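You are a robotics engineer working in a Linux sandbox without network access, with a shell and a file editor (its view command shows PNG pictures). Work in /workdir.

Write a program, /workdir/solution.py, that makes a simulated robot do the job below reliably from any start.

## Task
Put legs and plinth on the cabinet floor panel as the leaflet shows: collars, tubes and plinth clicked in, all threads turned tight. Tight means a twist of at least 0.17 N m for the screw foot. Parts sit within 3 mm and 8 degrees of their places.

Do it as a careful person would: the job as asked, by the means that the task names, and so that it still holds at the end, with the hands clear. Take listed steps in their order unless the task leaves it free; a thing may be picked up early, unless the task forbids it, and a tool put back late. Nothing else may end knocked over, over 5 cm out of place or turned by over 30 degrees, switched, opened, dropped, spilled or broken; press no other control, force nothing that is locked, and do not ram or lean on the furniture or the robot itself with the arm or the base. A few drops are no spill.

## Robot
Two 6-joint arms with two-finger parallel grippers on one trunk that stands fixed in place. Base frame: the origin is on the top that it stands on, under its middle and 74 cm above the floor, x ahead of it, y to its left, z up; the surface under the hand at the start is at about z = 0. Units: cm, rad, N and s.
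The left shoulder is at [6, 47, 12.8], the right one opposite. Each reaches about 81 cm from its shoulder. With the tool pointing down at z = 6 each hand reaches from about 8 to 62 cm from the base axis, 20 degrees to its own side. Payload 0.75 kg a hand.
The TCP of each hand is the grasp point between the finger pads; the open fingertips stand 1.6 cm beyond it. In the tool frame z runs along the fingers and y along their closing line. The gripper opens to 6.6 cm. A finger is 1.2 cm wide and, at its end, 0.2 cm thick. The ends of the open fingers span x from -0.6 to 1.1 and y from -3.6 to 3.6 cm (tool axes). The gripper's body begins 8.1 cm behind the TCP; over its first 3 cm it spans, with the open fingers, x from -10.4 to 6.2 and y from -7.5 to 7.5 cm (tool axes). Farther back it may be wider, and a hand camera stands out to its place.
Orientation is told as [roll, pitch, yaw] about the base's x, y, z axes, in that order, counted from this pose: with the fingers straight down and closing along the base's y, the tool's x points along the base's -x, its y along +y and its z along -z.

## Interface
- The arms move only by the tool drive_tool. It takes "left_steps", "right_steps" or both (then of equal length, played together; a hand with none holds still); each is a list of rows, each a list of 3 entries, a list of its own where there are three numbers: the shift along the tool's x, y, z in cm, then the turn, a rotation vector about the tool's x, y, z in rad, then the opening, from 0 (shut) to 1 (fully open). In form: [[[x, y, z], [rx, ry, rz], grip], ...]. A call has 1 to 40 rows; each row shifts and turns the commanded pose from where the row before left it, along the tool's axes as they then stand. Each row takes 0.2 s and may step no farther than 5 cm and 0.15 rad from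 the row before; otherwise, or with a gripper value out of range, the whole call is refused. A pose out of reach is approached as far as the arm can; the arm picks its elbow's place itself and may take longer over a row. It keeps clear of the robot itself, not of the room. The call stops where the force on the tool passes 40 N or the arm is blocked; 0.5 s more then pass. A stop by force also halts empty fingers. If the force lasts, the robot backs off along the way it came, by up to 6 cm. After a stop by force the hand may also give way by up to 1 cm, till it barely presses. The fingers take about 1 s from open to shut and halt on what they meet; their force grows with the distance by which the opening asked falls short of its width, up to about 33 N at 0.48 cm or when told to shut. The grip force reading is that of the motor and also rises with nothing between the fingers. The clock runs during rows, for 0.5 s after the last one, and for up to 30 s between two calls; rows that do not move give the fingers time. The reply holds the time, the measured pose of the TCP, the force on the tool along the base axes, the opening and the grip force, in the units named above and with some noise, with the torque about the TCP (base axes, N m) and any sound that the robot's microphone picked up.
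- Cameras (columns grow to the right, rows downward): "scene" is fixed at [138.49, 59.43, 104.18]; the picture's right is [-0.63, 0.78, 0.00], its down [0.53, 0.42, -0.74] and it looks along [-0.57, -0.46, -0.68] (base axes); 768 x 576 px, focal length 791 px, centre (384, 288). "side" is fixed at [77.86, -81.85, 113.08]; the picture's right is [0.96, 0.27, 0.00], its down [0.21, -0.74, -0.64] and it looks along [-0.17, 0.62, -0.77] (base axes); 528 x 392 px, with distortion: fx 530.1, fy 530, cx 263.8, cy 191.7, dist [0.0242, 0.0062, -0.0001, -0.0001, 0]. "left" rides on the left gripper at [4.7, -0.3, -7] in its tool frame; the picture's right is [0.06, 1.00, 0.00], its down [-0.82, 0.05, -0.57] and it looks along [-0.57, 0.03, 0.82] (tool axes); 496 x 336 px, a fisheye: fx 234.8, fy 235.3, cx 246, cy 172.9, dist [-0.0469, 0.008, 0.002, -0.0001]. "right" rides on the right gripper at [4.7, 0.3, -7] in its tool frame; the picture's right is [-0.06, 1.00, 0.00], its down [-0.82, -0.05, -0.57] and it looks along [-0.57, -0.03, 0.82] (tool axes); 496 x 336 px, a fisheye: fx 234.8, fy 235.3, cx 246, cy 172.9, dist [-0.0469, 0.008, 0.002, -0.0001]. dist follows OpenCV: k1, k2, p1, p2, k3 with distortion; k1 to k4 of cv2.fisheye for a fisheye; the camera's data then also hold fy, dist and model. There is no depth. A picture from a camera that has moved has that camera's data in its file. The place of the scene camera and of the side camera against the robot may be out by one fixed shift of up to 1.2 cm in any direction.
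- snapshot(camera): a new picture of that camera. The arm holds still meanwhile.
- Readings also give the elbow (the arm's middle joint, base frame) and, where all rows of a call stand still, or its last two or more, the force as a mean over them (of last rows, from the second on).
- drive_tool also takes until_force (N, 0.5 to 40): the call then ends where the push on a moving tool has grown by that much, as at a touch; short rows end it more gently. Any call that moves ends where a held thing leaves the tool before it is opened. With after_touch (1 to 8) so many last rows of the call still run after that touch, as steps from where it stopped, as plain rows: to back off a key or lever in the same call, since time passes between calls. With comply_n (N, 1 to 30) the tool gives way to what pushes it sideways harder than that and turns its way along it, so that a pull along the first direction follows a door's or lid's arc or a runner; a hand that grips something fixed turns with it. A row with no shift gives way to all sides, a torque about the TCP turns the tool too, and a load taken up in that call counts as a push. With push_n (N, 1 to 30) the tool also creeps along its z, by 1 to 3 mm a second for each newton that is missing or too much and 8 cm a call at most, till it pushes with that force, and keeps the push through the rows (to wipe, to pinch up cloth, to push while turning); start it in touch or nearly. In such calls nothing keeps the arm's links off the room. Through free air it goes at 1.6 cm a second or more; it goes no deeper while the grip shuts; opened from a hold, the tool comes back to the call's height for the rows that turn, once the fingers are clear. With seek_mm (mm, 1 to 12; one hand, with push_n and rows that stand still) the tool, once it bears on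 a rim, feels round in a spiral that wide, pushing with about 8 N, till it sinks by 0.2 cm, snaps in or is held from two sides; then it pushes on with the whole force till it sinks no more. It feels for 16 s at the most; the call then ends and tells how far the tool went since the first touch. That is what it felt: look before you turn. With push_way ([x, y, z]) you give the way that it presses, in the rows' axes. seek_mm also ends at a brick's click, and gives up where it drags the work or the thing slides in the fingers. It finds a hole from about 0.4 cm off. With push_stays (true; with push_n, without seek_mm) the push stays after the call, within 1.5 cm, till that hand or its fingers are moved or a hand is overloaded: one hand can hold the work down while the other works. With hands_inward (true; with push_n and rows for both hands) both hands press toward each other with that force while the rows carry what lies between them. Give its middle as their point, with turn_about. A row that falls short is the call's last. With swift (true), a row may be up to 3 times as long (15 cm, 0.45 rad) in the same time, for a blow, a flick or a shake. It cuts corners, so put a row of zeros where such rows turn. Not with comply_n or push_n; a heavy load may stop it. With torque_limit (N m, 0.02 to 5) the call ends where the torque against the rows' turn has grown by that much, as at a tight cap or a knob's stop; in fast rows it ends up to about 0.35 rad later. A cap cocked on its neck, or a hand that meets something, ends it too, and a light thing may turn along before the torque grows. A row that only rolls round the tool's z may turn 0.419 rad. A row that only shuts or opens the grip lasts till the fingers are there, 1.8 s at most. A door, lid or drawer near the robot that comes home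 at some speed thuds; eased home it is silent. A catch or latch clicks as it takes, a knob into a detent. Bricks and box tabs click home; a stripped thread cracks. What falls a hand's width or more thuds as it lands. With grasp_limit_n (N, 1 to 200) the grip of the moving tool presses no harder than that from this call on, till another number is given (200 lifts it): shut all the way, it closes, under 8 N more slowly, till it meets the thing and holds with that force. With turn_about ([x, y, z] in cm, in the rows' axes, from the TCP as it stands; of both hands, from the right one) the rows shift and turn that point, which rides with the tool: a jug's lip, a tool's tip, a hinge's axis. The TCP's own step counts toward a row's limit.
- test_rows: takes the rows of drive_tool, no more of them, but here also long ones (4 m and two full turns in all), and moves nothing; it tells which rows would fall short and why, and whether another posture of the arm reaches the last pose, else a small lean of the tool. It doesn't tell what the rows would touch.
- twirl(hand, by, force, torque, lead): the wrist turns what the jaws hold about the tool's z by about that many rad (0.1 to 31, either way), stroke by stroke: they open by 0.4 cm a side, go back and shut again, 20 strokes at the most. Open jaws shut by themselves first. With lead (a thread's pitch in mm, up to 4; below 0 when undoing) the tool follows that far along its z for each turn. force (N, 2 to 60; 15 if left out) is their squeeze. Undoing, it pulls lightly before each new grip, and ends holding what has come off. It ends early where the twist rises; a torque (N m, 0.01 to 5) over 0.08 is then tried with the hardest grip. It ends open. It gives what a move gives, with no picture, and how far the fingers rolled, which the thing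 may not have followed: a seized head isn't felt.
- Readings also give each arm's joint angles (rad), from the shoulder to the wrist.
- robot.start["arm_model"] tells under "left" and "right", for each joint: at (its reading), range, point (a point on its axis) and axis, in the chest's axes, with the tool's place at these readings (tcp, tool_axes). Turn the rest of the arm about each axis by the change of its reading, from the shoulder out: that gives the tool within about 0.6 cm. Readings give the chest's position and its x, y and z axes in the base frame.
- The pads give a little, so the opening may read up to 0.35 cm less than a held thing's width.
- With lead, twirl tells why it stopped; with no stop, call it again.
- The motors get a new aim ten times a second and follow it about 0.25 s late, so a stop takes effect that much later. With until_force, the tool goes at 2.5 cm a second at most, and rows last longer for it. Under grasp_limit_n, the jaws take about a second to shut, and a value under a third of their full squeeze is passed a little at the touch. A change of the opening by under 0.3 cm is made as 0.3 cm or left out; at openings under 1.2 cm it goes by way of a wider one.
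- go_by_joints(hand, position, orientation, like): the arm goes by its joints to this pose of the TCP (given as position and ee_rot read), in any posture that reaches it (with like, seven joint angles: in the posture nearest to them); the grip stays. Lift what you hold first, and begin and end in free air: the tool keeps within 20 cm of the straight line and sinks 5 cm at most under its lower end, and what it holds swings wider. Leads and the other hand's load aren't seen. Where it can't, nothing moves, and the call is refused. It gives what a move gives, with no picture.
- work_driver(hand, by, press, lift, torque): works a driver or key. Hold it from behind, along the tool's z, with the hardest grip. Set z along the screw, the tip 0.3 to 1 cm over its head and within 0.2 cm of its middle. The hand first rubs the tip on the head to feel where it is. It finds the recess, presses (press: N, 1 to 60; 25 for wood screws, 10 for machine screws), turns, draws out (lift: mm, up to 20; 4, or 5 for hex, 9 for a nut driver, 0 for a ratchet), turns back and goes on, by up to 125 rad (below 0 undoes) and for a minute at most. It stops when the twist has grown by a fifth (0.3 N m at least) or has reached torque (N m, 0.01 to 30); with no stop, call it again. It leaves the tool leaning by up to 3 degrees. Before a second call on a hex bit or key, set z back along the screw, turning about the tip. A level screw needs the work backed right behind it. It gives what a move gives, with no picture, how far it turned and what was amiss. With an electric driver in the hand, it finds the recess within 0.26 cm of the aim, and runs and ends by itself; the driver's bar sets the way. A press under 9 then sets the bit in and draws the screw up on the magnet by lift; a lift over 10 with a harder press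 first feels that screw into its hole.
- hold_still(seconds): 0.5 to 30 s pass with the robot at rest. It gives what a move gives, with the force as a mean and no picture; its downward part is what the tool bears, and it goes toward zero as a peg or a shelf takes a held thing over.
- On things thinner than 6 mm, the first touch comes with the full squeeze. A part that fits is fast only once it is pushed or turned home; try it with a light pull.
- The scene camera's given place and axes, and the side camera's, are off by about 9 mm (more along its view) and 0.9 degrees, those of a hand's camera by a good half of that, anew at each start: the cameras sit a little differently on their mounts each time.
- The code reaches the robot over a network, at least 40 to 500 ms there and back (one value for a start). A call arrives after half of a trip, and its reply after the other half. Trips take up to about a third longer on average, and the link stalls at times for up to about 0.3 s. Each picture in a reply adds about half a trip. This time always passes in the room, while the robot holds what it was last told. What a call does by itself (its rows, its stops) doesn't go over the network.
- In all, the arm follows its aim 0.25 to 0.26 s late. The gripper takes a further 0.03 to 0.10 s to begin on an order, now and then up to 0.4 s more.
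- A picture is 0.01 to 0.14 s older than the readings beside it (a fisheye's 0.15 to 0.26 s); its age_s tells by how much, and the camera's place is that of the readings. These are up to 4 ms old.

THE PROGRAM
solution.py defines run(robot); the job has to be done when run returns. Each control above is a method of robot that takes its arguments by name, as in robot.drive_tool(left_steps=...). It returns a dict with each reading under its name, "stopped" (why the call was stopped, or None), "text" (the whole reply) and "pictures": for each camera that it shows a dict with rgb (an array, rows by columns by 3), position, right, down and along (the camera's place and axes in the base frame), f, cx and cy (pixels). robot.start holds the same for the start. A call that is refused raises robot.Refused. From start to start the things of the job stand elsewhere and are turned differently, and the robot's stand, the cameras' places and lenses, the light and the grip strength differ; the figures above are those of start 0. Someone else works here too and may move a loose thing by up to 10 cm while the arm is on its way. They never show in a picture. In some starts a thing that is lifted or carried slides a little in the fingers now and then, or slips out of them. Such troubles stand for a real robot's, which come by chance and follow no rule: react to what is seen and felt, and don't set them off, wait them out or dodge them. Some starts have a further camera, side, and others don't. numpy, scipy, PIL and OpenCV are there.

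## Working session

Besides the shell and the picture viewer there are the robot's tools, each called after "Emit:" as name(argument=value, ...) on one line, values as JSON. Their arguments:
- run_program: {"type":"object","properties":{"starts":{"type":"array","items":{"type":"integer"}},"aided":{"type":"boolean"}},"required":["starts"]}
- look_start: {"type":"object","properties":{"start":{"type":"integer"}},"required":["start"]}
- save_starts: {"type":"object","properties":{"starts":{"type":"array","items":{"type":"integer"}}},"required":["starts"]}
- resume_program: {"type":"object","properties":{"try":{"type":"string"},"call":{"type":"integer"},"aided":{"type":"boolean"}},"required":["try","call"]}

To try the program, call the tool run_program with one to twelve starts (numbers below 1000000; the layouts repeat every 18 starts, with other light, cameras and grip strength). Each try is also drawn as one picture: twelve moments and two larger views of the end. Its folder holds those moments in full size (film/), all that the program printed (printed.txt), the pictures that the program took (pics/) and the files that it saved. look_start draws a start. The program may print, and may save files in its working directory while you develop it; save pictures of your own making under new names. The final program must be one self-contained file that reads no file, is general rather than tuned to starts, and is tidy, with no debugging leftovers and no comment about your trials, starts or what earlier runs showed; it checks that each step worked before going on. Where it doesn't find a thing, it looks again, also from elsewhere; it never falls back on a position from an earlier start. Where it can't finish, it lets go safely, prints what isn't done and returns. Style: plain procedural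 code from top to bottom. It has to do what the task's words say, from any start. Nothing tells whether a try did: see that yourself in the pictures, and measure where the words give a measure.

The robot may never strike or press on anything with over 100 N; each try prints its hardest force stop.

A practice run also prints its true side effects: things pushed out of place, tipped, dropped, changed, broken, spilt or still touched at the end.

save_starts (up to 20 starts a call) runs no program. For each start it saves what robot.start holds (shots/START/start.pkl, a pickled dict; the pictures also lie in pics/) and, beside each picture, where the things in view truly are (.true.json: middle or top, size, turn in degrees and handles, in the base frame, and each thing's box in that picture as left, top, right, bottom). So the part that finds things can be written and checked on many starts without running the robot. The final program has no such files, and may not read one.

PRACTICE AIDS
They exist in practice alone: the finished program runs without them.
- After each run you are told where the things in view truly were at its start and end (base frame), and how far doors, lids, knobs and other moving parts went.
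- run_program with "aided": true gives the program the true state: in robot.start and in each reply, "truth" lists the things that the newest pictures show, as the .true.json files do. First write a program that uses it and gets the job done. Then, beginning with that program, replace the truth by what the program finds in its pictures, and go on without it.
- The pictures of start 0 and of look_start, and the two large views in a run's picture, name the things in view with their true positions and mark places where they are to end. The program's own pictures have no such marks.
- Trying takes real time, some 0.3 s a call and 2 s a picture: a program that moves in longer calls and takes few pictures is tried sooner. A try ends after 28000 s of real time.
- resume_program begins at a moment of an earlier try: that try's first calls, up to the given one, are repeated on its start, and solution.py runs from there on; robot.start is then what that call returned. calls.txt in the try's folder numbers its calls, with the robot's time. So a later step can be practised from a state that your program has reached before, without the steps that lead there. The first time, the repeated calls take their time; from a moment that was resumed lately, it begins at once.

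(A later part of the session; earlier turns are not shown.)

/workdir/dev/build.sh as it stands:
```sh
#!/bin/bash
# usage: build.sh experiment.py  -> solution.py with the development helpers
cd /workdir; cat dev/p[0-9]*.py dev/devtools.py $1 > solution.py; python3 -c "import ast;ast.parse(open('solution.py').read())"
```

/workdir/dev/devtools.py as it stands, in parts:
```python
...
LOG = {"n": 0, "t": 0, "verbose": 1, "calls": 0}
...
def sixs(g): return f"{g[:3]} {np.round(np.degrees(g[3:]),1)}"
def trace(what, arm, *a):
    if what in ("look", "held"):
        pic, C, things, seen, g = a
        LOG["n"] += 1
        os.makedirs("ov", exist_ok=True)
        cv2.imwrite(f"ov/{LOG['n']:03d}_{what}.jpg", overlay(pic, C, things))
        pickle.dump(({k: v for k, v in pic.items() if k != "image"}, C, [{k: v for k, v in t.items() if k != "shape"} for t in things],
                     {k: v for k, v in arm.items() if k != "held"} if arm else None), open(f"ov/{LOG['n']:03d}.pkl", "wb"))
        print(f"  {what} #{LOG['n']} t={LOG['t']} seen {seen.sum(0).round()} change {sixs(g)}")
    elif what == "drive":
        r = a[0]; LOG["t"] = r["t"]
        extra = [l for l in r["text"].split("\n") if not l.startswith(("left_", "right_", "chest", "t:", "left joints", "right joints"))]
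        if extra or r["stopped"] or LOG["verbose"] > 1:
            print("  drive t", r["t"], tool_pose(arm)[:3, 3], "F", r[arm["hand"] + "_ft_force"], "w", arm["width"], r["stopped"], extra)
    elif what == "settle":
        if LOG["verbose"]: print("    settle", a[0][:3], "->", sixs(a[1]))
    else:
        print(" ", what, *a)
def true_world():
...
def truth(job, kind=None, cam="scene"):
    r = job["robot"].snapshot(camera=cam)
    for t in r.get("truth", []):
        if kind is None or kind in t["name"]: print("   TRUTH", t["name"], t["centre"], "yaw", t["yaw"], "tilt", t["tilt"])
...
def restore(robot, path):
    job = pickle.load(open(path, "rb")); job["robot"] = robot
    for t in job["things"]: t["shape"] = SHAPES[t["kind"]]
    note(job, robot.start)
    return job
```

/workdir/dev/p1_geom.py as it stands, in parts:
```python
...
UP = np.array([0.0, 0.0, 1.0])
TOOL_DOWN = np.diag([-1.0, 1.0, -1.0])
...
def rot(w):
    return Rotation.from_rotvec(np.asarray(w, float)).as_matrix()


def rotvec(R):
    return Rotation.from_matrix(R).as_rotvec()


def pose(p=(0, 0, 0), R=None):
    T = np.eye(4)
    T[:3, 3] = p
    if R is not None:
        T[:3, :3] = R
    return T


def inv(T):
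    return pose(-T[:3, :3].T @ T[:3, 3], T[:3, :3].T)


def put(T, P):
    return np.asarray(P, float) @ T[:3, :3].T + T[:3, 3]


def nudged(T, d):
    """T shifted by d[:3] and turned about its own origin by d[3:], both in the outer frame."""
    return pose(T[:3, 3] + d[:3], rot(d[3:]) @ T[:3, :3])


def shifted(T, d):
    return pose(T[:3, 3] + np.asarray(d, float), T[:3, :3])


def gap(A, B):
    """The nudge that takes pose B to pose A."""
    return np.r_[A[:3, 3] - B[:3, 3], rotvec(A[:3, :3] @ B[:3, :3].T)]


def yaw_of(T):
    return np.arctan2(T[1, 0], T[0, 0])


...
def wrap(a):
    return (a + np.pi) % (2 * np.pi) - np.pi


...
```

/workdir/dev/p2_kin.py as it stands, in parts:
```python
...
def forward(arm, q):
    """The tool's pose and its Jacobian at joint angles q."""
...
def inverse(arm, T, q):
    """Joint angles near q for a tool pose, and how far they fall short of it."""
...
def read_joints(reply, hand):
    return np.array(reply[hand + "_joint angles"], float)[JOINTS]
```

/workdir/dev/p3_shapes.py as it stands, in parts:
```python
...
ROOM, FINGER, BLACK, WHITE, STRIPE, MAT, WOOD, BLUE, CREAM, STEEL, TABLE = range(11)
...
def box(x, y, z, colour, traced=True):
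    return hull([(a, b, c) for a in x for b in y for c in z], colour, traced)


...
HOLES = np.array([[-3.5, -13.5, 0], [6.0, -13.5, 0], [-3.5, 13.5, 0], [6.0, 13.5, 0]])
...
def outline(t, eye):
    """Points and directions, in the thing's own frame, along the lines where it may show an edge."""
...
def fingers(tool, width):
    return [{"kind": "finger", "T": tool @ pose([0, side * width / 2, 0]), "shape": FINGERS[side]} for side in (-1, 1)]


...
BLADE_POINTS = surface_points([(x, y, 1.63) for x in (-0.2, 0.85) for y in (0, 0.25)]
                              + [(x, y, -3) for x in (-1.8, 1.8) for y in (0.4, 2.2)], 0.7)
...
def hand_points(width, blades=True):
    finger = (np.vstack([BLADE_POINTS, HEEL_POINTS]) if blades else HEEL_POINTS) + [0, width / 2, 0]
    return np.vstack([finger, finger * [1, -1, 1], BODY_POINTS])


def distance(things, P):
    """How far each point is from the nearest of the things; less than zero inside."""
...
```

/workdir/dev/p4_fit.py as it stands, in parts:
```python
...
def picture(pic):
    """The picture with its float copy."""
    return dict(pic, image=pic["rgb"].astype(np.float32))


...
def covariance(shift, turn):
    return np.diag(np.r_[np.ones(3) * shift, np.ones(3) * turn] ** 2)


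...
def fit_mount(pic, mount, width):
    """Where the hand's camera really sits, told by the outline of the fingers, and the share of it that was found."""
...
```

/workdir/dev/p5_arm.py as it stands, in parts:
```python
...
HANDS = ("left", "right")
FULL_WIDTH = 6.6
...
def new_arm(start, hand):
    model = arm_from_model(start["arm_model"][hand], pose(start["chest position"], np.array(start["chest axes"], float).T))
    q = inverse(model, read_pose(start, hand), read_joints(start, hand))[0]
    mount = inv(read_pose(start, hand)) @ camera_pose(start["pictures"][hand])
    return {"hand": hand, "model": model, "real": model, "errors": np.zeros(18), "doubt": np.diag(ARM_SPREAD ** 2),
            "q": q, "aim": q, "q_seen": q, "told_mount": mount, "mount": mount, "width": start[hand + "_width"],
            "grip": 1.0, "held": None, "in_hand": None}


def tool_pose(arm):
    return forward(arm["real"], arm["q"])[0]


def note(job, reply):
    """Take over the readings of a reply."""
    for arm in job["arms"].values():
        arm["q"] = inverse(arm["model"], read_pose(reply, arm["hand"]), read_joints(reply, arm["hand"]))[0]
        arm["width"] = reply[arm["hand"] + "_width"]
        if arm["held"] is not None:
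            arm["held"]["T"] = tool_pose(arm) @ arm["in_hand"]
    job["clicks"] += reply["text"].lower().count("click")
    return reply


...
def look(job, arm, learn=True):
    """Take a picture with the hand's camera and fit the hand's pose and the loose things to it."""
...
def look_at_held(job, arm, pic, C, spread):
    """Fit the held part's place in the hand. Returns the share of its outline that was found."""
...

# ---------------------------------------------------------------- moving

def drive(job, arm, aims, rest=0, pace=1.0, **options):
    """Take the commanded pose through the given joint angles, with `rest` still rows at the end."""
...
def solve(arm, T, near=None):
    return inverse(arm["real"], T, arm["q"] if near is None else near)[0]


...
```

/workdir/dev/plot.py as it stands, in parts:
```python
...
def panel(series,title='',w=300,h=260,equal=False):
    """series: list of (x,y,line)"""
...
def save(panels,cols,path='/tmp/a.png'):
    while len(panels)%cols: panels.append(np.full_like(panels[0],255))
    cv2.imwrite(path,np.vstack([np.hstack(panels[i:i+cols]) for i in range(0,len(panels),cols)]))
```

View /tmp/a.png

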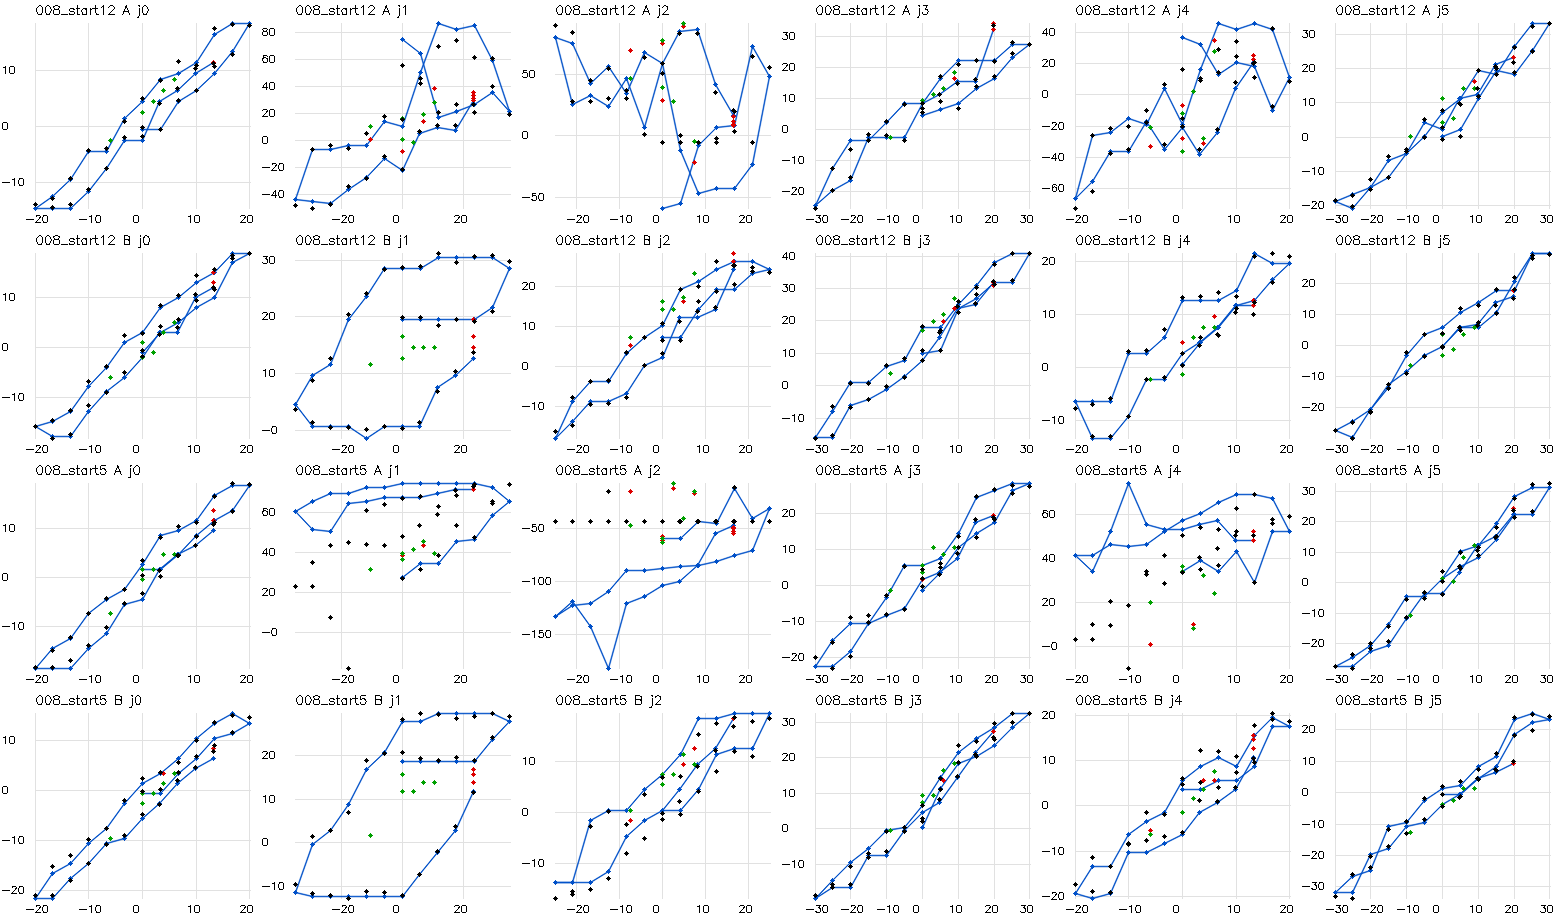

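```bash
cd /workdir; cat > dev/e3.py <<'EOF'
STIFFNESS = np.array([105, 130, 130, 38, 45, 5.0])
def effort(arm, q, point, force):
    T, J = forward(arm["real"], q)
    return (J[:3].T @ force + J[3:].T @ np.cross(point - T[:3, 3], force)) / 100 / STIFFNESS
def run(robot):
    job = restore(robot, "/workdir/runs/006_start12/cp_a.pkl")
    L, R = job["arms"]["left"], job["arms"]["right"]
    part = R["held"]; log = []
    hole = put(job["things"][0]["T"], HOLES[1])
    def rec(tag, r):
        log.append(dict(tag=tag, t=r["t"], aim=R["aim"].copy(), q=R["q"].copy(), qr=read_joints(r, "right"), F=r["right_ft_force"], M=r["right_moment"], Fm=r.get("right_mean force")))
        print(tag, "t", r["t"], "err", part["T"][:3, 3] - hole, "lean", part["T"][:2, 2], "aim-q", np.round((R["aim"] - R["q"]) * 1e3), "F", r.get("right_mean force"), r["right_moment"])
    goal = pose(hole, rot([0, 0, yaw_of(part["T"])])) @ inv(R["in_hand"])
    offset = np.array([0, 0.0, -0.006, -0.005, -0.004, 0])
    for h in (.7, .5, .3, .1, -.2, -.5, -.8):
        want = solve(R, shifted(goal, [0, 0, h]))
        r = drive(job, R, [want + offset], 3); rec(f"h{h}", r)
        if part["T"][2, 3] > hole[2] + .1:
            e = gap(shifted(goal, [0, 0, h]), tool_pose(R))
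            offset = offset + 0.6 * (want - R["q"])
    for f in (3, 6, 10, 15, 20, 25, 30, 35):
        want = solve(R, shifted(goal, [0, 0, part["T"][2, 3] - hole[2] - .2]))
        r = drive(job, R, [want + offset + effort(R, want, hole, -f * UP)], 4, pace=.5); rec(f"f{f}", r)
        if job["clicks"] or r["stopped"]: break
    pic, C, _ = look(job, R, False); look_at_held(job, R, pic, C, covariance(.3, [.1, .1, 1e-3])); print(part["T"][:3, 3], part["T"][:3, 2])
    truth(job, "collar")
    pickle.dump((log, R["model"]), open("log.pkl", "wb"))
EOF
dev/build.sh dev/e3.py
```

```text
(no output)
```

Emit:
resume_program(try="runs/006_start12", call=40, aided=true)

```text
start 12: the program ran to its end; ended at 81 s after 12 calls; force stops 1, the hardest at 40 N; side effects: leg seat3 is still touched; picture: runs/009_start12/film.png
truly, at the start (base frame, cm): plinth clip middle [63.5, 31.7, 1.7], turned 90.0 degrees; plinth clip middle [63.5, 40.7, 1.7], turned 90.0 degrees; leg collar middle [66.7, -20.5, 2.6], turned 90.0 degrees; leg tube middle [66.7, -29.5, 5.0], turned 90.0 degrees; screw foot middle [52.5, 31.7, 3.0], turned 90.0 degrees; leg collar middle [58.9, -29.5, 2.6], turned 90.0 degrees; leg tube middle [58.9, -20.5, 5.0], turned 90.0 degrees; screw foot middle [43.8, 31.7, 3.0], turned 90.0 degrees; leg collar middle [51.1, -20.5, 2.6], turned 90.0 degrees; leg tube middle [51.1, -29.5, 5.0], turned 90.0 degrees; screw foot middle [52.5, 40.7, 3.0], turned 90.0 degrees; leg collar middle [43.3, -29.5, 2.6], turned 90.0 degrees; leg tube middle [43.3, -20.5, 5.0], turned 90.0 degrees; screw foot middle [43.8, 40.7, 3.0], turned 90.0 degrees; plinth middle [42.9, 5.5, 5.5], turned 90.0 degrees; leg leaflet middle [22.9, 2.3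, 13.3], turned 89.0 degrees
truly, at the end (base frame, cm): plinth clip middle [63.5, 31.7, 1.7], turned 90.0 degrees; plinth clip middle [63.5, 40.7, 1.7], turned 90.0 degrees; leg collar middle [66.7, -20.5, 2.6], turned 90.0 degrees; leg tube middle [66.7, -29.5, 5.0], turned 90.0 degrees; screw foot middle [52.5, 31.7, 3.0], turned 90.0 degrees; leg collar middle [58.9, -29.5, 2.6], turned 90.0 degrees; leg tube middle [58.9, -20.5, 5.0], turned 90.0 degrees; screw foot middle [43.8, 31.7, 3.0], turned 90.0 degrees; leg collar middle [51.1, -20.5, 2.6], turned 90.0 degrees; leg tube middle [51.1, -29.5, 5.0], turned 90.0 degrees; screw foot middle [52.5, 40.7, 3.0], turned 90.0 degrees; leg collar middle [65.2, -8.1, 3.4], turned 89.0 degrees; leg tube middle [43.3, -20.5, 5.0], turned 90.0 degrees; screw foot middle [43.8, 40.7, 3.0], turned 90.0 degrees; plinth middle [42.9, 5.5, 5.5], turned 90.0 degrees; cabinet floor panel middle [59.2, 5.5, 1.8], turned 90.0 degrees
h0.7 t 64.2 err [0.19 0.11 0.93] lean [-0. -0.] aim-q [ -0.  -7.  13.  -3. -12.  -0.] F [-25.59, -16.61, -2.03] [0.27, -0.24, -0.02]
h0.5 t 65.7 err [0.19 0.19 0.88] lean [-0.   -0.01] aim-q [ -0. -11.  28.  -7. -19.   1.] F [5.03, 3.77, 4.57] [-0.28, 0.31, -0.01]
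h0.3 t 67.3 err [-0.04 -0.04 -0.21] lean [0.01 0.  ] aim-q [  0. -16.  19.  -8. -14.   2.] F [12.05, 7.66, 3.62] [-0.21, 0.41, 0.02]
h0.1 t 68.9 err [-0.01 -0.   -0.31] lean [0. 0.] aim-q [ -0. -14.  17.  -7. -10.   2.] F [11.61, 7.4, 3.17] [-0.13, 0.31, -0.01]
h-0.2 t 70.5 err [-0.03  0.01 -0.46] lean [0. 0.] aim-q [ -0. -12.  19.  -6. -13.   2.] F [11.46, 7.31, 3.74] [-0.21, 0.37, -0.01]
h-0.5 t 72.0 err [-0.01  0.   -0.59] lean [0. 0.] aim-q [ -0. -11.  23.  -7. -18.   2.] F [-5.04, -2.49, 2.16] [0.01, -0.01, -0.01]
h-0.8 t 73.6 err [-0.05  0.   -0.85] lean [0. 0.] aim-q [ -1.  -8.  18.  -6. -15.   0.] F [9.57, 6.51, 4.52] [-0.18, 0.32, 0.02]
  drive t 75.6 [64.93 -8.12  5.08] F [18.3, 13.7, 12.8] w 4.18 None ['heard: snap']
f3 t 75.6 err [ 0.02  0.08 -1.06] lean [-0.01 -0.  ] aim-q [-1. 10. 23. -6.  4.  3.] F [17.66, 12.41, 12.71] [-0.46, 0.42, 0.0]
f6 t 77.5 err [ 0.03  0.09 -1.08] lean [-0.01 -0.  ] aim-q [-1. 31. 28. -7. 17.  5.] F [24.0, 15.88, 16.87] [-0.49, 0.23, -0.07]
  drive t 79.1 [64.89 -8.15  5.1 ] F [5.0, 3.2, 2.8] w 4.18 stopped in row 4 (right hand): the force on the tool passed its limit at 40 N (the readings are from after the stop); the commanded pose is now the measured one ['stops so far: 1, the hardest at 40 N', 'stopped in row 4 (right hand): the force on the tool passed its limit at 40 N (the readings are from after the stop); the commanded pose is now the measured one']
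f10 t 79.1 err [-0.    0.05 -1.03] lean [-0.01 -0.  ] aim-q [0. 0. 0. 0. 0. 0.] F [16.31, 10.03, 20.77] [-0.22, 0.33, -0.07]
  look #1 t=79.1 seen [44. 41.] change [ 0.02  0.   -0.04] [ 0.1 -0.3 -0.2]
  held #2 t=79.1 seen [51. 41.] change [0. 0. 0.] [ 0.1  0.1 -0. ]
[65.24 -8.    1.7 ] [-0.01 -0.01  1.  ]
   TRUTH leg collar [66.7, -20.5, 2.6] yaw 90.0 tilt 0
   TRUTH leg collar [58.9, -29.5, 2.6] yaw 90.0 tilt 0
   TRUTH leg collar [51.1, -20.5, 2.6] yaw 90.0 tilt 0
   TRUTH leg collar [65.2, -8.1, 3.4] yaw 89.0 tilt 0
```

```bash
cd /workdir; cat > dev/an10.py <<'EOF'
import pickle,sys,numpy as np
sys.path.insert(0,'dev'); from plot import *
exec(open('dev/p1_geom.py').read()); exec(open('dev/p2_kin.py').read())
P=[]
for run,name in (('008_start12','B'),('008_start5','B'),('009_start12','')):
    log,model=pickle.load(open(f'runs/{run}/log.pkl','rb'))
    L=[l for l in log if l['tag'].startswith(name)]
    if not name: L=L[:-1]
    X=[];Y=[]
    for l in L:
        T,J=forward(model,l['q']); J=J.copy(); J[:3]/=100
        Y.append(J.T@np.r_[l['F'],l['M']]); X.append(l['q']-l['aim'])
    X=np.array(X)*1e3;Y=np.array(Y)
    n=29
    for j in range(6): P.append(panel([(X[:n,j],Y[:n,j]),(X[n:,j],Y[n:,j],False)] if len(X)>n else [(X[:,j],Y[:,j])],f'{run} j{j} torque vs q-aim',260,230))
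save(P,6)
EOF
python3 dev/an10.py
```

```text
(no output)
```

View /tmp/a.png

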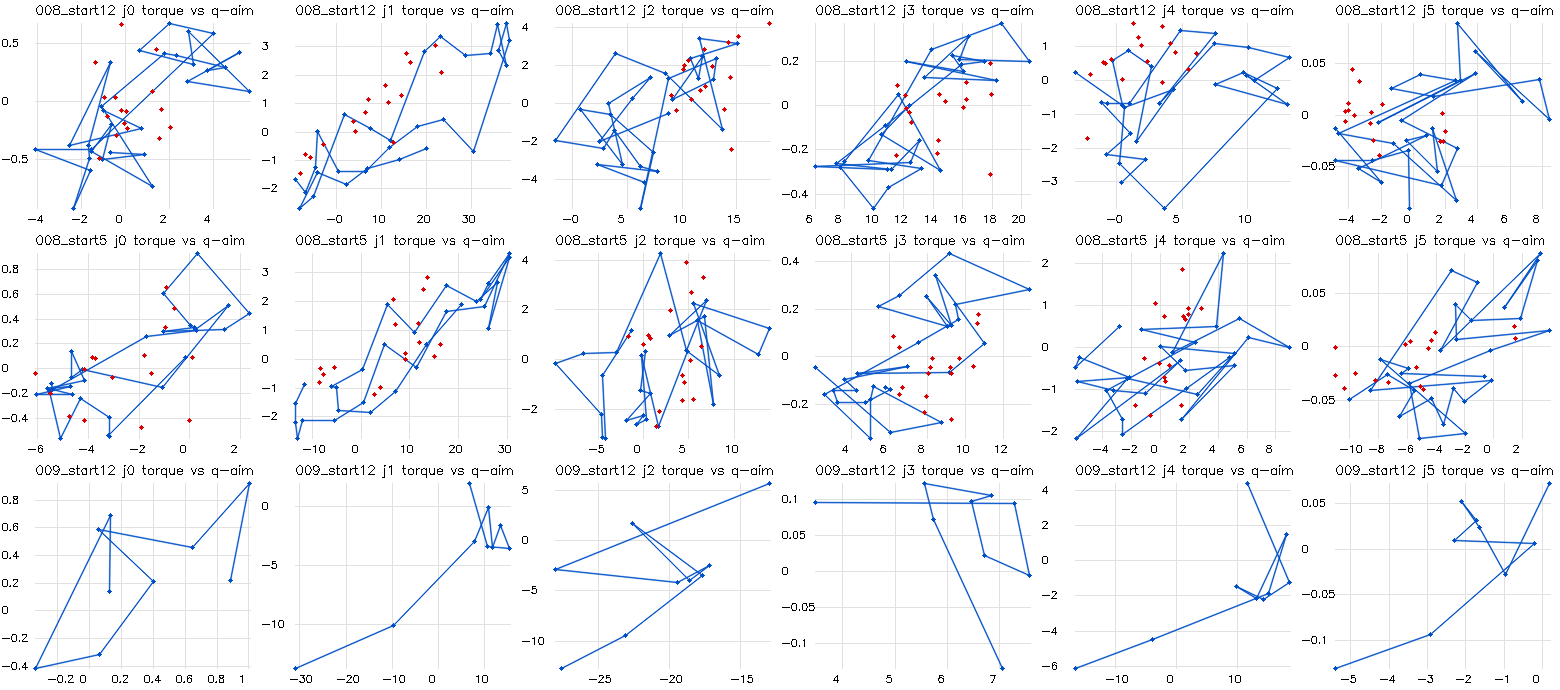

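```bash
cd /workdir; cat > dev/an11.py <<'EOF'
import pickle,sys,numpy as np
exec(open('dev/p1_geom.py').read()); exec(open('dev/p2_kin.py').read())
np.set_printoptions(precision=1,suppress=True,linewidth=200)
log,model=pickle.load(open(f'runs/008_start5/log.pkl','rb'))
L=[l for l in log if l['tag'].startswith('B')]
a0=L[0]['aim']
for l in L[:37]:
    print(l['tag'],' '.join(f'{x:5.0f}' for x in (l['aim']-a0)*1e3),'|',' '.join(f'{x:5.0f}' for x in (l['qr']-a0)*1e3),'|',' '.join(f'{x:5.1f}' for x in (l['q']-l['qr'])*1e3))
import json
s=pickle.load(open('shots/5/start.pkl','rb'))
print(s['right_position'],s['right_ee_rot'],s['left_position'],s['left_ee_rot'])
EOF
python3 dev/an11.py
```

```text
Bstair     0     0     0     0     0     0 |    -1    19     0     0     4    -1 |   0.4   1.9  -1.8   1.7   1.2   0.0
Bstair     3     6     4     5     3     5 |    -1    19     0    11     4    -1 |   0.7   0.5  -0.8  -0.4   1.5  -0.7
Bstair     7    12     8    10     7    10 |     3    19     4    18     6     4 |   0.0   0.0  -0.4   0.3  -1.6  -0.2
Bstair    10    17    12    15    10    15 |     6    19    11    20     6     8 |   0.4   0.8  -3.5  -0.2   1.7  -1.2
Bstair    13    23    17    20    13    20 |    10    19    12    23     9    18 |  -1.5   0.1  -0.5   1.6   1.0  -0.3
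Bstair    17    29    21    25    17    25 |    11    24    12    28    18    22 |   0.1   0.4  -1.4   1.6   1.4  -2.5
Bstair    20    35    25    30    20    30 |    13    28    19    32    18    23 |   1.0   1.2  -1.1   0.2   1.1   0.9
Bstair    17    29    21    25    17    25 |    15    30    19    32    20    25 |  -0.5  -0.1  -1.6   0.1   0.9  -0.6
Bstair    13    23    17    20    13    20 |    13    30    19    28    16    23 |   0.1  -0.9  -0.9   1.2   2.1   0.6
Bstair    10    17    12    15    10    15 |    10    30    18    25     9    11 |  -0.5  -1.3  -1.1  -0.9   2.2   1.1
Bstair     7    12     8    10     7    10 |     6    30    18    21    11     8 |  -0.9  -0.4  -3.1   2.0   1.5  -1.0
Bstair     3     6     4     5     3     5 |     3    28    11    14     9     2 |   0.2   1.9  -4.4  -0.2   3.7   1.2
Bstair     0     0     0     0     0     0 |     1    28     7     6     6     1 |   0.9   0.4  -0.6   0.1   0.5   0.6
Bstair    -3    -6    -4    -5    -3    -5 |    -3    21     4     0    -1    -3 |   0.6  -0.4  -0.8   0.0  -0.5   0.7
Bstair    -7   -12    -8   -10    -7   -10 |    -8    17     0    -1    -3   -10 |  -0.2   2.2  -2.8  -0.3   1.8   0.4
Bstair   -10   -17   -12   -15   -10   -15 |   -11     9     0    -6    -6   -11 |   0.7  -1.7  -0.2  -1.4  -1.9  -1.1
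Bstair   -13   -23   -17   -20   -13   -20 |   -15     3    -2   -10   -13   -25 |   1.4   0.1  -1.1  -1.2   0.1   1.0
Bstair   -17   -29   -21   -25   -17   -25 |   -17    -0   -14   -15   -13   -27 |   1.4   1.7  -1.8  -2.0   1.9   0.5
Bstair   -20   -35   -25   -30   -20   -30 |   -22   -11   -14   -20   -19   -32 |   0.5   1.7  -3.1   0.6   2.0  -1.2
Bstair   -17   -29   -21   -25   -17   -25 |   -22   -12   -14   -17   -20   -32 |   0.6   0.7  -2.5   0.7   1.4  -1.9
Bstair   -13   -23   -17   -20   -13   -20 |   -18   -12   -14   -17   -19   -20 |  -0.5   0.2  -1.5   0.9   0.2  -0.5
Bstair   -10   -18   -13   -15   -10   -15 |   -15   -12   -12    -8   -10   -18 |  -0.2  -0.3  -1.2  -0.5   1.7   0.6
Bstair    -7   -12    -8   -10    -7   -10 |   -11   -12    -5    -8   -10   -11 |  -0.4   1.1  -3.5   1.1   2.6  -2.2
Bstair    -3    -6    -4    -5    -3    -5 |   -10   -12    -2    -1    -8   -10 |   0.5   1.0  -3.4  -0.2   1.7   1.1
Bstair    -0    -0    -0    -0    -0    -0 |    -6   -12     0     4    -6    -4 |   0.7   0.2  -0.5  -1.5   0.6  -0.7
Bstair     3     6     4     5     3     5 |    -3    -7     4     7    -1    -1 |  -0.3   0.0  -2.2   0.7   2.5  -1.0
Bstair     7    11     8    10     7    10 |     1    -2     9    14     1     4 |   0.5   0.3  -0.5   0.2   0.3   0.0
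Bstair    10    17    12    15    10    15 |     4     3    12    21     4     6 |   0.0   1.1  -0.4  -0.5   0.3   1.1
Bstair    13    23    16    20    13    20 |     6    12    18    27    11     9 |   1.3  -0.2  -1.7  -1.8  -0.2   0.5
Bhold    13    23    16    20    13    20 |     8    14    18    27    13     9 |  -1.4   1.2  -3.6   0.4   2.3  -0.5
Bhold    13    23    16    20    13    20 |     8    14    18    27    15     9 |  -0.8   0.9  -1.9   0.3  -1.2   0.1
Bhold    13    23    16    20    13    20 |     8    16    18    27    15     9 |  -0.0  -0.3  -1.4   0.2   0.5   0.9
Bhold    13    23    16    20    13    20 |     8    17    18    27    16     9 |   0.6   0.9  -1.2   0.5  -0.9  -0.5
Bdither     0     0     0     0     0     0 |    -3    16     5     7    -1    -1 |   2.6   0.7  -1.1  -0.9   0.7   2.2
Bhold     0     0     0     0     0     0 |    -3    16     5     7    -1    -1 |   2.5  -0.5   0.1  -0.9  -0.3   2.1
Bdither    -6   -11    -8    -9    -6    -9 |   -10     2     0    -1    -6   -13 |  -0.6   1.5  -1.3   0.9   0.0  -1.2
Bhold    -6   -11    -8    -9    -6    -9 |   -10     2    -2    -1    -5   -13 |  -0.3   0.6  -0.6   0.8   1.3  -0.8
[29.76, -19.28, 27.73] [-0.007, 0.005, 0.0] [34.03, 9.86, 22.26] [0.012, 0.009, -0.003]
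```

```bash
cd /workdir; python3 - <<'EOF'
import json,glob,numpy as np,pickle
rows=[]
for d in sorted(glob.glob('shots/*'),key=lambda s:int(s.split('/')[1])):
    for f in glob.glob(d+'/pics/*scene.true.json'):
        t=json.load(open(f))
        t=t if isinstance(t,list) else t.get('things',t)
        for x in t:
            if 'leaflet' in x['name']: rows.append((int(d.split('/')[1]),x))
print(rows[0][1])
A=np.array([r[1]['centre']+r[1]['size']+[r[1]['yaw']] for r in rows]); print(A.min(0),A.max(0))
s=pickle.load(open('shots/5/start.pkl','rb')); m=s['arm_model']['left']
for k in m: print(k,np.round(np.array(m[k]),2).tolist())
P=np.array([pickle.load(open(d+'/start.pkl','rb'))[h+'_position'] for d in glob.glob('shots/*') for h in ('left','right')]).reshape(-1,6); print(P.min(0),P.max(0))
EOF
```

```text
{'name': 'leg leaflet', 'centre': [20.3, 3.0, 13.3], 'size': [42.0, 19.3, 26.5], 'yaw': 78.0, 'tilt': 0, 'foot_top_z': [0.0, 26.5], 'box': [427, 83, 661, 321]}
[16.3  2.1 13.3 42.  19.3 26.5 78. ] [22.9  9.1 13.3 42.  19.3 26.5 98. ]
at [0.92, 0.4, 0.0, 1.04, 0.0, 1.72, 0.92]
range [[-3.05, 3.05], [-1.82, 1.22], [0.0, 0.0], [0.03, 3.11], [-3.05, 3.05], [-1.83, 2.2], [-3.05, 3.05]]
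point [[6.0, 47.0, -4.8], [6.0, 47.0, 0.0], [6.0, 47.0, 0.0], [16.3, 33.36, 25.36], [28.24, 17.54, 28.09], [34.21, 9.64, 29.45], [34.11, 9.76, 18.97]]
axis [[0.0, 0.0, -1.0], [0.8, 0.6, 0.0], [0.0, 0.0, 0.0], [0.8, 0.6, 0.0], [-0.6, 0.79, -0.14], [0.8, 0.6, -0.0], [0.01, -0.01, 1.0]]Traceback (most recent call last):
    return bound(*args, **kwds)
numpy._core._exceptions._UFuncOutputCastingError: Cannot cast ufunc 'multiply' output from dtype('float64') to dtype('bool') with casting rule 'same_kind'

During handling of the above exception, another exception occurred:

Traceback (most recent call last):
  File "<stdin>", line 12, in <module>
numpy._core._exceptions._UFuncOutputCastingError: Cannot cast ufunc 'multiply' output from dtype('float64') to dtype('bool') with casting rule 'same_kind'
```

```bash
cd /workdir; python3 - <<'EOF'
s=open('dev/p5_arm.py').read()
i=s.index('# ---------------------------------------------------------------- moving')
head=s[:i].replace('job["clicks"] += reply["text"].lower().count("click")','job["snaps"] += sum(line.startswith("heard") and ("snap" in line or "click" in line) for line in reply["text"].split("\\n"))')
head=head.replace('"grip": 1.0, "held": None, "in_hand": None}','"grip": 1.0, "held": None, "in_hand": None, "way": np.zeros(6), "in_step": False}')
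open('dev/p5_arm.py','w').write(head)
EOF
cat > dev/p6_move.py <<'EOF'
# ---------------------------------------------------------------- moving soft joints

SHOULDER = np.eye(6)[1]
STIFFNESS = np.array([105.0, 170.0, 220.0, 38.0, 70.0, 5.0])


def drive(job, arm, aims, rest=0, pace=1.0, **options):
    """Take the commanded pose through the given joint angles, with `rest` still rows at the end."""
    rows, T = [], forward(arm["model"], arm["aim"])[0]
    for aim in aims:
        start = arm["aim"]
        d = gap(forward(arm["model"], aim)[0], T)
        n = int(max(np.linalg.norm(d[:3]) / 3.0, np.linalg.norm(d[3:]) / 0.11, np.abs(aim - start).max() / 0.11) / pace) + 1
        for i in range(1, n + 1):
            step = inv(T) @ forward(arm["model"], start + (aim - start) * i / n)[0]
            rows.append([step[:3, 3].tolist(), rotvec(step[:3, :3]).tolist(), arm["grip"]])
            T = T @ step
        arm["aim"] = aim
    rows += [[[0, 0, 0], [0, 0, 0], arm["grip"]]] * rest
    for i in range(0, len(rows), 40):
        reply = note(job, job["robot"].drive_tool(**{arm["hand"] + "_steps": rows[i:i + 40]}, **options))
        trace("drive", arm, reply)
        if reply["stopped"]:
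            arm["aim"], arm["in_step"] = arm["q"], False
            break
    return reply


def get_in_step(job, arm):
    """Command a whole pose once, so that the program knows exactly where the rows' steps begin."""
    T = forward(arm["model"], arm["aim"])[0]
    note(job, job["robot"].go_by_joints(hand=arm["hand"], position=T[:3, 3].tolist(), like=np.insert(arm["aim"], 2, 0).tolist(),
                                        orientation=Rotation.from_matrix(T[:3, :3] @ TOOL_DOWN).as_euler("xyz").tolist()))
    arm["in_step"] = True


def set_grip(job, arm, width, rest=1, **options):
    arm["grip"] = float(np.clip(width / FULL_WIDTH, 0, 1))
    return drive(job, arm, [], rest, **options)


def slack(arm, q):
    """How far each joint's aim must lie from q to bear the arm's weight, and how far beyond that to overcome friction."""
    T = forward(arm["model"], q)[0]
    wrist = T[:3, 3] - 16 * T[:3, 2] - arm["model"]["points"][1]
    sag = np.interp(np.hypot(wrist[0], wrist[1]), [20, 38, 48, 57], [0.008, 0.02, 0.03, 0.04])
    return -np.array([0, 0.45 * sag, 0.003, 0, 0.003, 0]), np.array([0.003, 0.55 * sag, 0.003, 0.003, 0.003, 0.003])


def follow(job, arm, qs, rest=0, pace=1.0):
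    """Go through the given joint angles, with each aim leading by the joint's friction."""
    aims = []
    for q, before in zip(qs, [arm["q"]] + list(qs)):
        weight, friction = slack(arm, q)
        arm["way"] = np.where(np.abs(q - before) > 0.002, np.sign(q - before), arm["way"])
        aims.append(q + weight + arm["way"] * friction)
    reply = drive(job, arm, aims, rest, pace)
    trace("follow", arm, qs)
    return reply


def solve(arm, T, near=None):
    return inverse(arm["real"], T, arm["q"] if near is None else near)[0]


def line_to(arm, T, step=1.0):
    """Joint angles along the straight line from the tool's pose to T."""
    now, q, qs = tool_pose(arm), arm["q"], []
    d = gap(T, now)
    n = int(max(np.linalg.norm(d[:3]) / step, np.linalg.norm(d[3:]) / 0.1)) + 1
    for i in range(1, n + 1):
        q = solve(arm, nudged(now, d * i / n), q)
        qs.append(q)
    return qs


def slopes_at(arm, q, in_hand):
    """The pose of a frame that rides with the tool, and its Jacobian."""
    T, J = forward(arm["real"], q)
    P = T @ in_hand
    return P, np.vstack([J[:3] + np.cross(J[3:].T, P[:3, 3] - T[:3, 3]).T, J[3:]])


def lowered_to(arm, in_hand, height):
    """The joint angles at which the shoulder alone has brought a frame in the hand to a height."""
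    q = arm["q"]
    for _ in range(3):
        P, J = slopes_at(arm, q, in_hand)
        q = q + SHOULDER * (height - P[2, 3]) / J[2, 1]
    return q


def trim(job, arm, in_hand, goal, allowed, landing=False, tries=5):
    """Bring a frame in the hand to its goal by small moves, made as far as may be by the joints that stick least.

    With `landing` it is only lined up, so that lowering the shoulder will bring it there. Returns what is left of the way."""
    for attempt in range(tries + 1):
        P, J = slopes_at(arm, lowered_to(arm, in_hand, goal[2, 3]) if landing else arm["q"], in_hand)
        e = gap(goal, P)
        trace("trim", arm, e)
        if np.abs(e / allowed).max() < 1 or attempt == tries:
            return e
        A, moving = J / allowed[:, None], np.ones(6, bool)
        for j, least in ((1, 0 if landing else 0.012), (0, 0.003), (2, 0.004), (3, 0.0015), (4, 0.0015), (5, 0.003), (5, 0)):
            step = np.linalg.solve((A * moving).T @ (A * moving) + np.diag([2e4, 3e3, 3e3, 500, 500, 500]), (A * moving).T @ (e / allowed))
            moving[j] &= abs(step[j]) >= least
        if landing:
            step[1] = 0
        way = np.where(step != 0, np.sign(step), arm["way"])
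        way[1] = np.sign(step[1])
        aim = arm["aim"] + step + (way - arm["way"]) * slack(arm, arm["q"])[1]
        arm["way"] = way
        drive(job, arm, [aim], 1)


def bear_down(job, arm, q, point, force, rest=1):
    """Aim so that the hand, held at q, presses straight down on a point with about that force."""
    T, J = forward(arm["real"], q)
    torque = -force * (J[2] + J[3:].T @ np.cross(point - T[:3, 3], UP)) / 100
    weight, friction = slack(arm, q)
    arm["way"] = SHOULDER * (force > 0)
    return drive(job, arm, [q + weight + arm["way"] * friction + torque / STIFFNESS], rest, 0.5)


def approach(azimuth, tilt):
    """The tool's axes when it points down and, by `tilt`, toward `azimuth`, with the fingers closing level."""
    return Rotation.from_euler("ZY", np.stack(np.broadcast_arrays(azimuth, -tilt), -1)).as_matrix() @ TOOL_DOWN


def bearing(arm, p):
    d = np.asarray(p)[:2] - arm["real"]["points"][1][:2]
    return np.arctan2(d[1], d[0])


def stretch(arm, T):
    """The distance from the shoulder to the wrist with the tool at T."""
    wrist = put(inv(arm["real"]["tool"]), arm["real"]["points"][4])
    return np.linalg.norm(T[..., :3, :3] @ wrist + T[..., :3, 3] - arm["real"]["points"][1], axis=-1)


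def held_points(arm):
    if arm["held"] is None:
        return np.zeros((0, 3))
    return put(arm["in_hand"], outline(arm["held"], np.array([0, 0, 1e3]))[::4, :3])


def obstacles(job, *but):
    return [t for t in job["things"] if not t.get("held") and not any(t is b for b in but)] + job["kept_clear"]


def path_clearance(job, arm, qs):
    points = np.vstack([hand_points(max(arm["width"], arm["grip"] * FULL_WIDTH)), held_points(arm)])
    steps = [qs[0]] + [a + (b - a) * f for a, b in zip(qs, qs[1:])
                       for f in np.linspace(0, 1, int(np.abs(b - a).max() / 0.05) + 2)[1:]]
    P = np.array([put(forward(arm["real"], q)[0], points) for q in steps])
    return distance(obstacles(job), P).min(1)


def travel(job, arm, T, rest=1, margin=2.5):
    """Go to T by the joints, raising the arm on the way as far as is needed to stay clear, and come down at the end."""
    if not arm["in_step"]:
        get_in_step(job, arm)
    start, goal = arm["q"], solve(arm, T)
    margin = min(margin, path_clearance(job, arm, [start])[0] - 0.3, path_clearance(job, arm, [goal])[0] - 0.3)
    for lift in np.arange(0.05, 0.5, 0.05):
        qs = [start - (lift - 0.05) * SHOULDER, goal - lift * SHOULDER, goal][int(lift < 0.06):]
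        if path_clearance(job, arm, [start] + qs).min() > margin:
            break
    return follow(job, arm, qs, rest)
EOF
cat > dev/p7_steps.py <<'EOF'

# ---------------------------------------------------------------- choosing how to hold a part

PAD = pose([0.3, 0, 0.8])
# The height at which a part is gripped, its width there, and the way it goes into its seat.
GRIP_HEIGHT = {"collar": 2.6, "tube": 6.4, "foot": 3.6, "clip": 1.15}
GRIP_WIDTH = {"collar": 4.26, "tube": 3.33, "foot": 5.1, "clip": 4.48}
TILTS = np.arange(0, 1.11, 0.1)
SWINGS = np.radians(np.arange(-70, 71, 10))
FULL_STRETCH = 59.6


def opening(kind):
    return min(FULL_WIDTH, GRIP_WIDTH[kind] + 2.0)


def grasp_poses(kind, p, azimuths, tilts):
    azimuths, tilts = np.broadcast_arrays(azimuths, tilts)
    T = np.tile(pose(p + GRIP_HEIGHT[kind] * UP), (azimuths.size, 1, 1))
    T[:, :3, :3] = approach(azimuths.ravel(), tilts.ravel())
    return (T @ inv(PAD)).reshape(azimuths.shape + (4, 4))


def hand_clearance(job, T, width, *but):
    """For tool poses: how far the fingers' blades stay from loose things, and the rest of the hand from everything."""
    near = [t for t in obstacles(job, *but) if distance([t], T[:, :3, 3]).min() < 16]
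    blades = np.vstack([BLADE_POINTS + [0, width / 2, 0], BLADE_POINTS * [1, -1, 1] - [0, width / 2, 0]])
    upright = [t for t in near if t["kind"] not in ("panel", "board", "collar seat")]
    return np.minimum(*(distance(things, P @ T[:, :3, :3].transpose(0, 2, 1) + T[:, None, :3, 3]).min(1)
                        for things, P in ((upright, blades), (near, hand_points(width, False)))))


def grasp_costs(job, arm, part, p, azimuths, rise):
    """How awkward it is to hold a part that stands at p, by azimuth and tilt; the hand must also rise by so much."""
    T = grasp_poses(part["kind"], p, azimuths[:, None], TILTS).reshape(-1, 4, 4)
    spare = FULL_STRETCH - np.maximum(stretch(arm, T), stretch(arm, T + pose(rise * UP) - np.eye(4)))
    cost = np.full(len(T), np.inf)
    ok = spare > 0
    if ok.any():
        clear = hand_clearance(job, T[ok], opening(part["kind"]), part)
        cost[ok] = np.where(clear > 0.3, np.maximum(2.0 - clear, 0) ** 2 + 0.25 * np.maximum(3.0 - spare[ok], 0) ** 2, np.inf)
    return cost.reshape(len(azimuths), -1) + 0.5 * wrap(azimuths - bearing(arm, p))[:, None] ** 2 + 0.6 * (TILTS - 0.25) ** 2


def plan_carry(job, arm, part, source, goal, rise):
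    """The cheapest way for one arm to take a part from one pose to another: cost, tilt, azimuth there and azimuth here."""
    turn = wrap(yaw_of(goal) - yaw_of(source))
    there = bearing(arm, goal[:3, 3]) + SWINGS
    here = there - turn if part["kind"] == "clip" else bearing(arm, source[:3, 3]) + SWINGS
    a = grasp_costs(job, arm, part, source[:3, 3], here, 3.0)
    b = grasp_costs(job, arm, part, goal[:3, 3], there, rise)
    total = np.where(np.eye(len(here), dtype=bool)[..., None] | (part["kind"] != "clip"), a[:, None] + b, np.inf)
    i, j, k = np.unravel_index(total.argmin(), total.shape)
    return {"arm": arm, "cost": total[i, j, k], "tilt": TILTS[k], "from": here[i], "to": there[j], "goal": goal}


# ---------------------------------------------------------------- taking and setting down

def above(arm, T, height):
    """T raised by a height, and drawn toward the shoulder as far as the arm's reach asks for."""
    T = shifted(T, height * UP)
    a = bearing(arm, T[:3, 3])
    return shifted(T, -max(0, stretch(arm, T) - FULL_STRETCH) * 1.1 * np.array([np.cos(a), np.sin(a), 0]))


def take(job, arm, part, azimuth, tilt):
    kind = part["kind"]
    G = grasp_poses(kind, part["T"][:3, 3], azimuth, tilt)
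    arm["grip"] = opening(kind) / FULL_WIDTH
    travel(job, arm, above(arm, G, 6))
    look(job, arm)
    G = grasp_poses(kind, part["T"][:3, 3], azimuth, tilt)
    follow(job, arm, line_to(arm, G), 1)
    trim(job, arm, PAD, G @ PAD, np.array([0.15, 0.15, 0.15, 0.02, 0.02, 0.04]))
    look(job, arm)
    reply = set_grip(job, arm, 0, 2)
    trace("took", arm, kind, arm["width"], reply[arm["hand"] + "_gripper_force"])
    arm["held"], arm["in_hand"], part["held"] = part, inv(tool_pose(arm)) @ part["T"], True
    follow(job, arm, line_to(arm, above(arm, tool_pose(arm), 4)))


def let_go(job, arm, rise=4):
    part = arm["held"]
    bear_down(job, arm, arm["q"], part["T"][:3, 3], 0, 0)
    arm["held"], part["held"] = None, False
    set_grip(job, arm, opening(part["kind"]))
    follow(job, arm, line_to(arm, above(arm, tool_pose(arm), rise)))


def bring_over(job, arm, goal, azimuth, height):
    """Bring the held part to a height over its goal and measure how it sits in the fingers. Returns the goal, turned to suit."""
    part = arm["held"]
    if part["kind"] != "clip":
        along = inv(arm["in_hand"])[:3, 1]
        goal = pose(goal[:3, 3], rot(UP * (azimuth + np.pi / 2 - np.arctan2(along[1], along[0]))))
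    travel(job, arm, above(arm, goal @ inv(arm["in_hand"]), height))
    pic, C, _ = look(job, arm)
    look_at_held(job, arm, pic, C, covariance(0.2, [0.03, 0.03, 0.03 if part["kind"] == "clip" else 1e-3]))
    return goal


def lead_in(job, arm, entry, depth=0.6):
    """Line the held part up over the mouth of its seat and lower it. Tells whether it went in."""
    part = arm["held"]
    follow(job, arm, line_to(arm, shifted(entry @ inv(arm["in_hand"]), 0.8 * UP)), 1)
    trim(job, arm, arm["in_hand"], entry, np.array([0.05, 0.05, 0.05, 0.02, 0.02, 0.015 if part["kind"] == "clip" else 0.1]), True)
    weight, friction = slack(arm, arm["q"])
    aim = arm["aim"].copy()
    aim[1] = (lowered_to(arm, arm["in_hand"], entry[2, 3] - depth) + weight + friction)[1] + 0.005
    arm["way"][1] = 1
    drive(job, arm, [aim], 1, 0.2)
    trace("led in", arm, gap(part["T"], entry))
    return part["T"][2, 3] < entry[2, 3] - 0.25


def press_home(job, arm, goal):
    part = arm["held"]
    snaps = job["snaps"]
    follow(job, arm, line_to(arm, goal @ inv(arm["in_hand"]), 0.5))
    for force in (4, 8, 12, 17, 22, 28):
        if job["snaps"] > snaps:
            break
        reply = bear_down(job, arm, solve(arm, goal @ inv(arm["in_hand"])), goal[:3, 3], force, 3)
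        trace("press", arm, force, gap(part["T"], goal), reply.get(arm["hand"] + "_mean force"))
    return job["snaps"] > snaps
EOF
python3 - <<'EOF'
s=open('/workdir/dev/devtools.py').read()
s=s.replace('''    elif what == "settle":
        if LOG["verbose"]: print("    settle", a[0][:3], "->", sixs(a[1]))
''','''    elif what == "trim":
        if LOG["verbose"]: print("    trim", sixs(a[0]))
    elif what == "follow":
        LOG.setdefault("follow", []).append(dict(hand=arm["hand"], qs=a[0], aim=arm["aim"].copy(), q=arm["q"].copy(), way=arm["way"].copy(), step=arm["in_step"], held=arm["held"] is not None))
        pickle.dump(LOG["follow"], open("follow.pkl", "wb"))
''')
s+='''
def dev_job(robot):
    job = {"robot": robot, "snaps": 0, "arms": {h: new_arm(robot.start, h) for h in HANDS}, "things": true_world()}
    K = job["things"][0]["T"]
    job["kept_clear"] = [{"kind": "leaflet", "T": K, "shape": [box((-55, x), (-26, 26), (-3, z), ROOM) for x, z in ((-24.5, 6), (-30, 15), (-36, 24))]}]
    for arm in job["arms"].values():
        arm["mount"], share = fit_mount(picture(robot.start["pictures"][arm["hand"]]), arm["mount"], arm["width"])
    return job
def show(p): print("PLAN", p["arm"]["hand"], {k: round(float(p[k]), 2) for k in ("cost", "tilt", "from", "to")})
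'''
open('/workdir/dev/devtools.py','w').write(s)
EOF
cat > dev/t1.py <<'EOF'
import sys,glob,time
exec(''.join(open(f).read() for f in sorted(glob.glob('/workdir/dev/p[0-9]*.py'))+['/workdir/dev/devtools.py']))
class Rb: pass
rb=Rb(); rb.start=pickle.load(open('/workdir/shots/12/start.pkl','rb'))
job=dev_job(rb); W=job['things']; K=W[0]['T']
H=[put(K,h) for h in HOLES]
def P(p,z): return pose(np.array(p)+z*UP)
for kind,idx,z,rise in (('collar',range(2,6),-1,2),('tube',range(6,10),.4,3),('clip',(14,15),2.4,7.2),('foot',range(10,14),5.7,3)):
    for arm in job['arms'].values():
        for hi in range(4):
            if kind=='clip' and hi in (1,3): continue
            t=time.time()
            ps=[plan_carry(job,arm,W[i],W[i]['T'],P(H[hi],z),rise) for i in idx]
            print(kind,arm['hand'],'hole',hi,[f"{p['cost']:.1f}/{p['tilt']:.1f}/{p['from']:.1f}/{p['to']:.1f}" for p in ps if p['cost']<99],f'{time.time()-t:.1f}s')
EOF
python3 dev/t1.py
```

```text
collar left hole 0 [] 0.1s
collar left hole 1 [] 0.0s
collar left hole 2 [] 0.6s
collar left hole 3 [] 0.2s
collar right hole 0 ['3.6/0.3/0.7/0.7', '4.4/0.3/-0.5/0.7', '0.1/0.4/0.6/0.7'] 0.9s
collar right hole 1 ['0.5/0.8/0.4/0.6'] 0.6s
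collar right hole 2 [] 0.5s
collar right hole 3 [] 0.5s
tube left hole 0 [] 0.0s
tube left hole 1 [] 0.0s
tube left hole 2 [] 0.5s
tube left hole 3 [] 0.1s
tube right hole 0 ['0.1/0.5/0.3/0.7', '0.1/0.5/0.5/0.7', '0.1/0.5/0.4/0.7', '0.1/0.5/0.6/0.7'] 0.7s
tube right hole 1 ['0.5/0.9/0.3/0.6', '0.7/0.9/0.3/0.6', '0.5/0.9/0.4/0.6', '0.8/0.9/1.3/0.6'] 0.5s
tube right hole 2 [] 0.5s
tube right hole 3 [] 0.5s
clip left hole 0 ['4.8/1.0/-1.0/-1.0'] 0.2s
clip left hole 2 ['0.0/0.3/-0.3/-0.3', '0.0/0.3/-0.3/-0.3'] 0.4s
clip right hole 0 [] 0.1s
clip right hole 2 [] 0.0s
foot left hole 0 ['3.5/1.1/-1.4/-0.8', '0.9/1.1/-0.2/-0.8'] 0.6s
foot left hole 1 [] 0.6s
foot left hole 2 ['0.0/0.3/-0.5/-0.5', '0.3/0.3/-0.7/-0.5', '0.0/0.3/-0.1/-0.5', '0.0/0.3/-0.2/-0.5'] 1.0s
foot left hole 3 ['0.4/0.6/-0.1/-0.4', '0.8/0.6/-1.3/-0.4', '0.4/0.6/-0.1/-0.4', '0.2/0.7/-0.2/-0.4'] 0.7s
foot right hole 0 [] 0.2s
foot right hole 1 [] 0.0s
foot right hole 2 [] 0.0s
foot right hole 3 [] 0.0s
```

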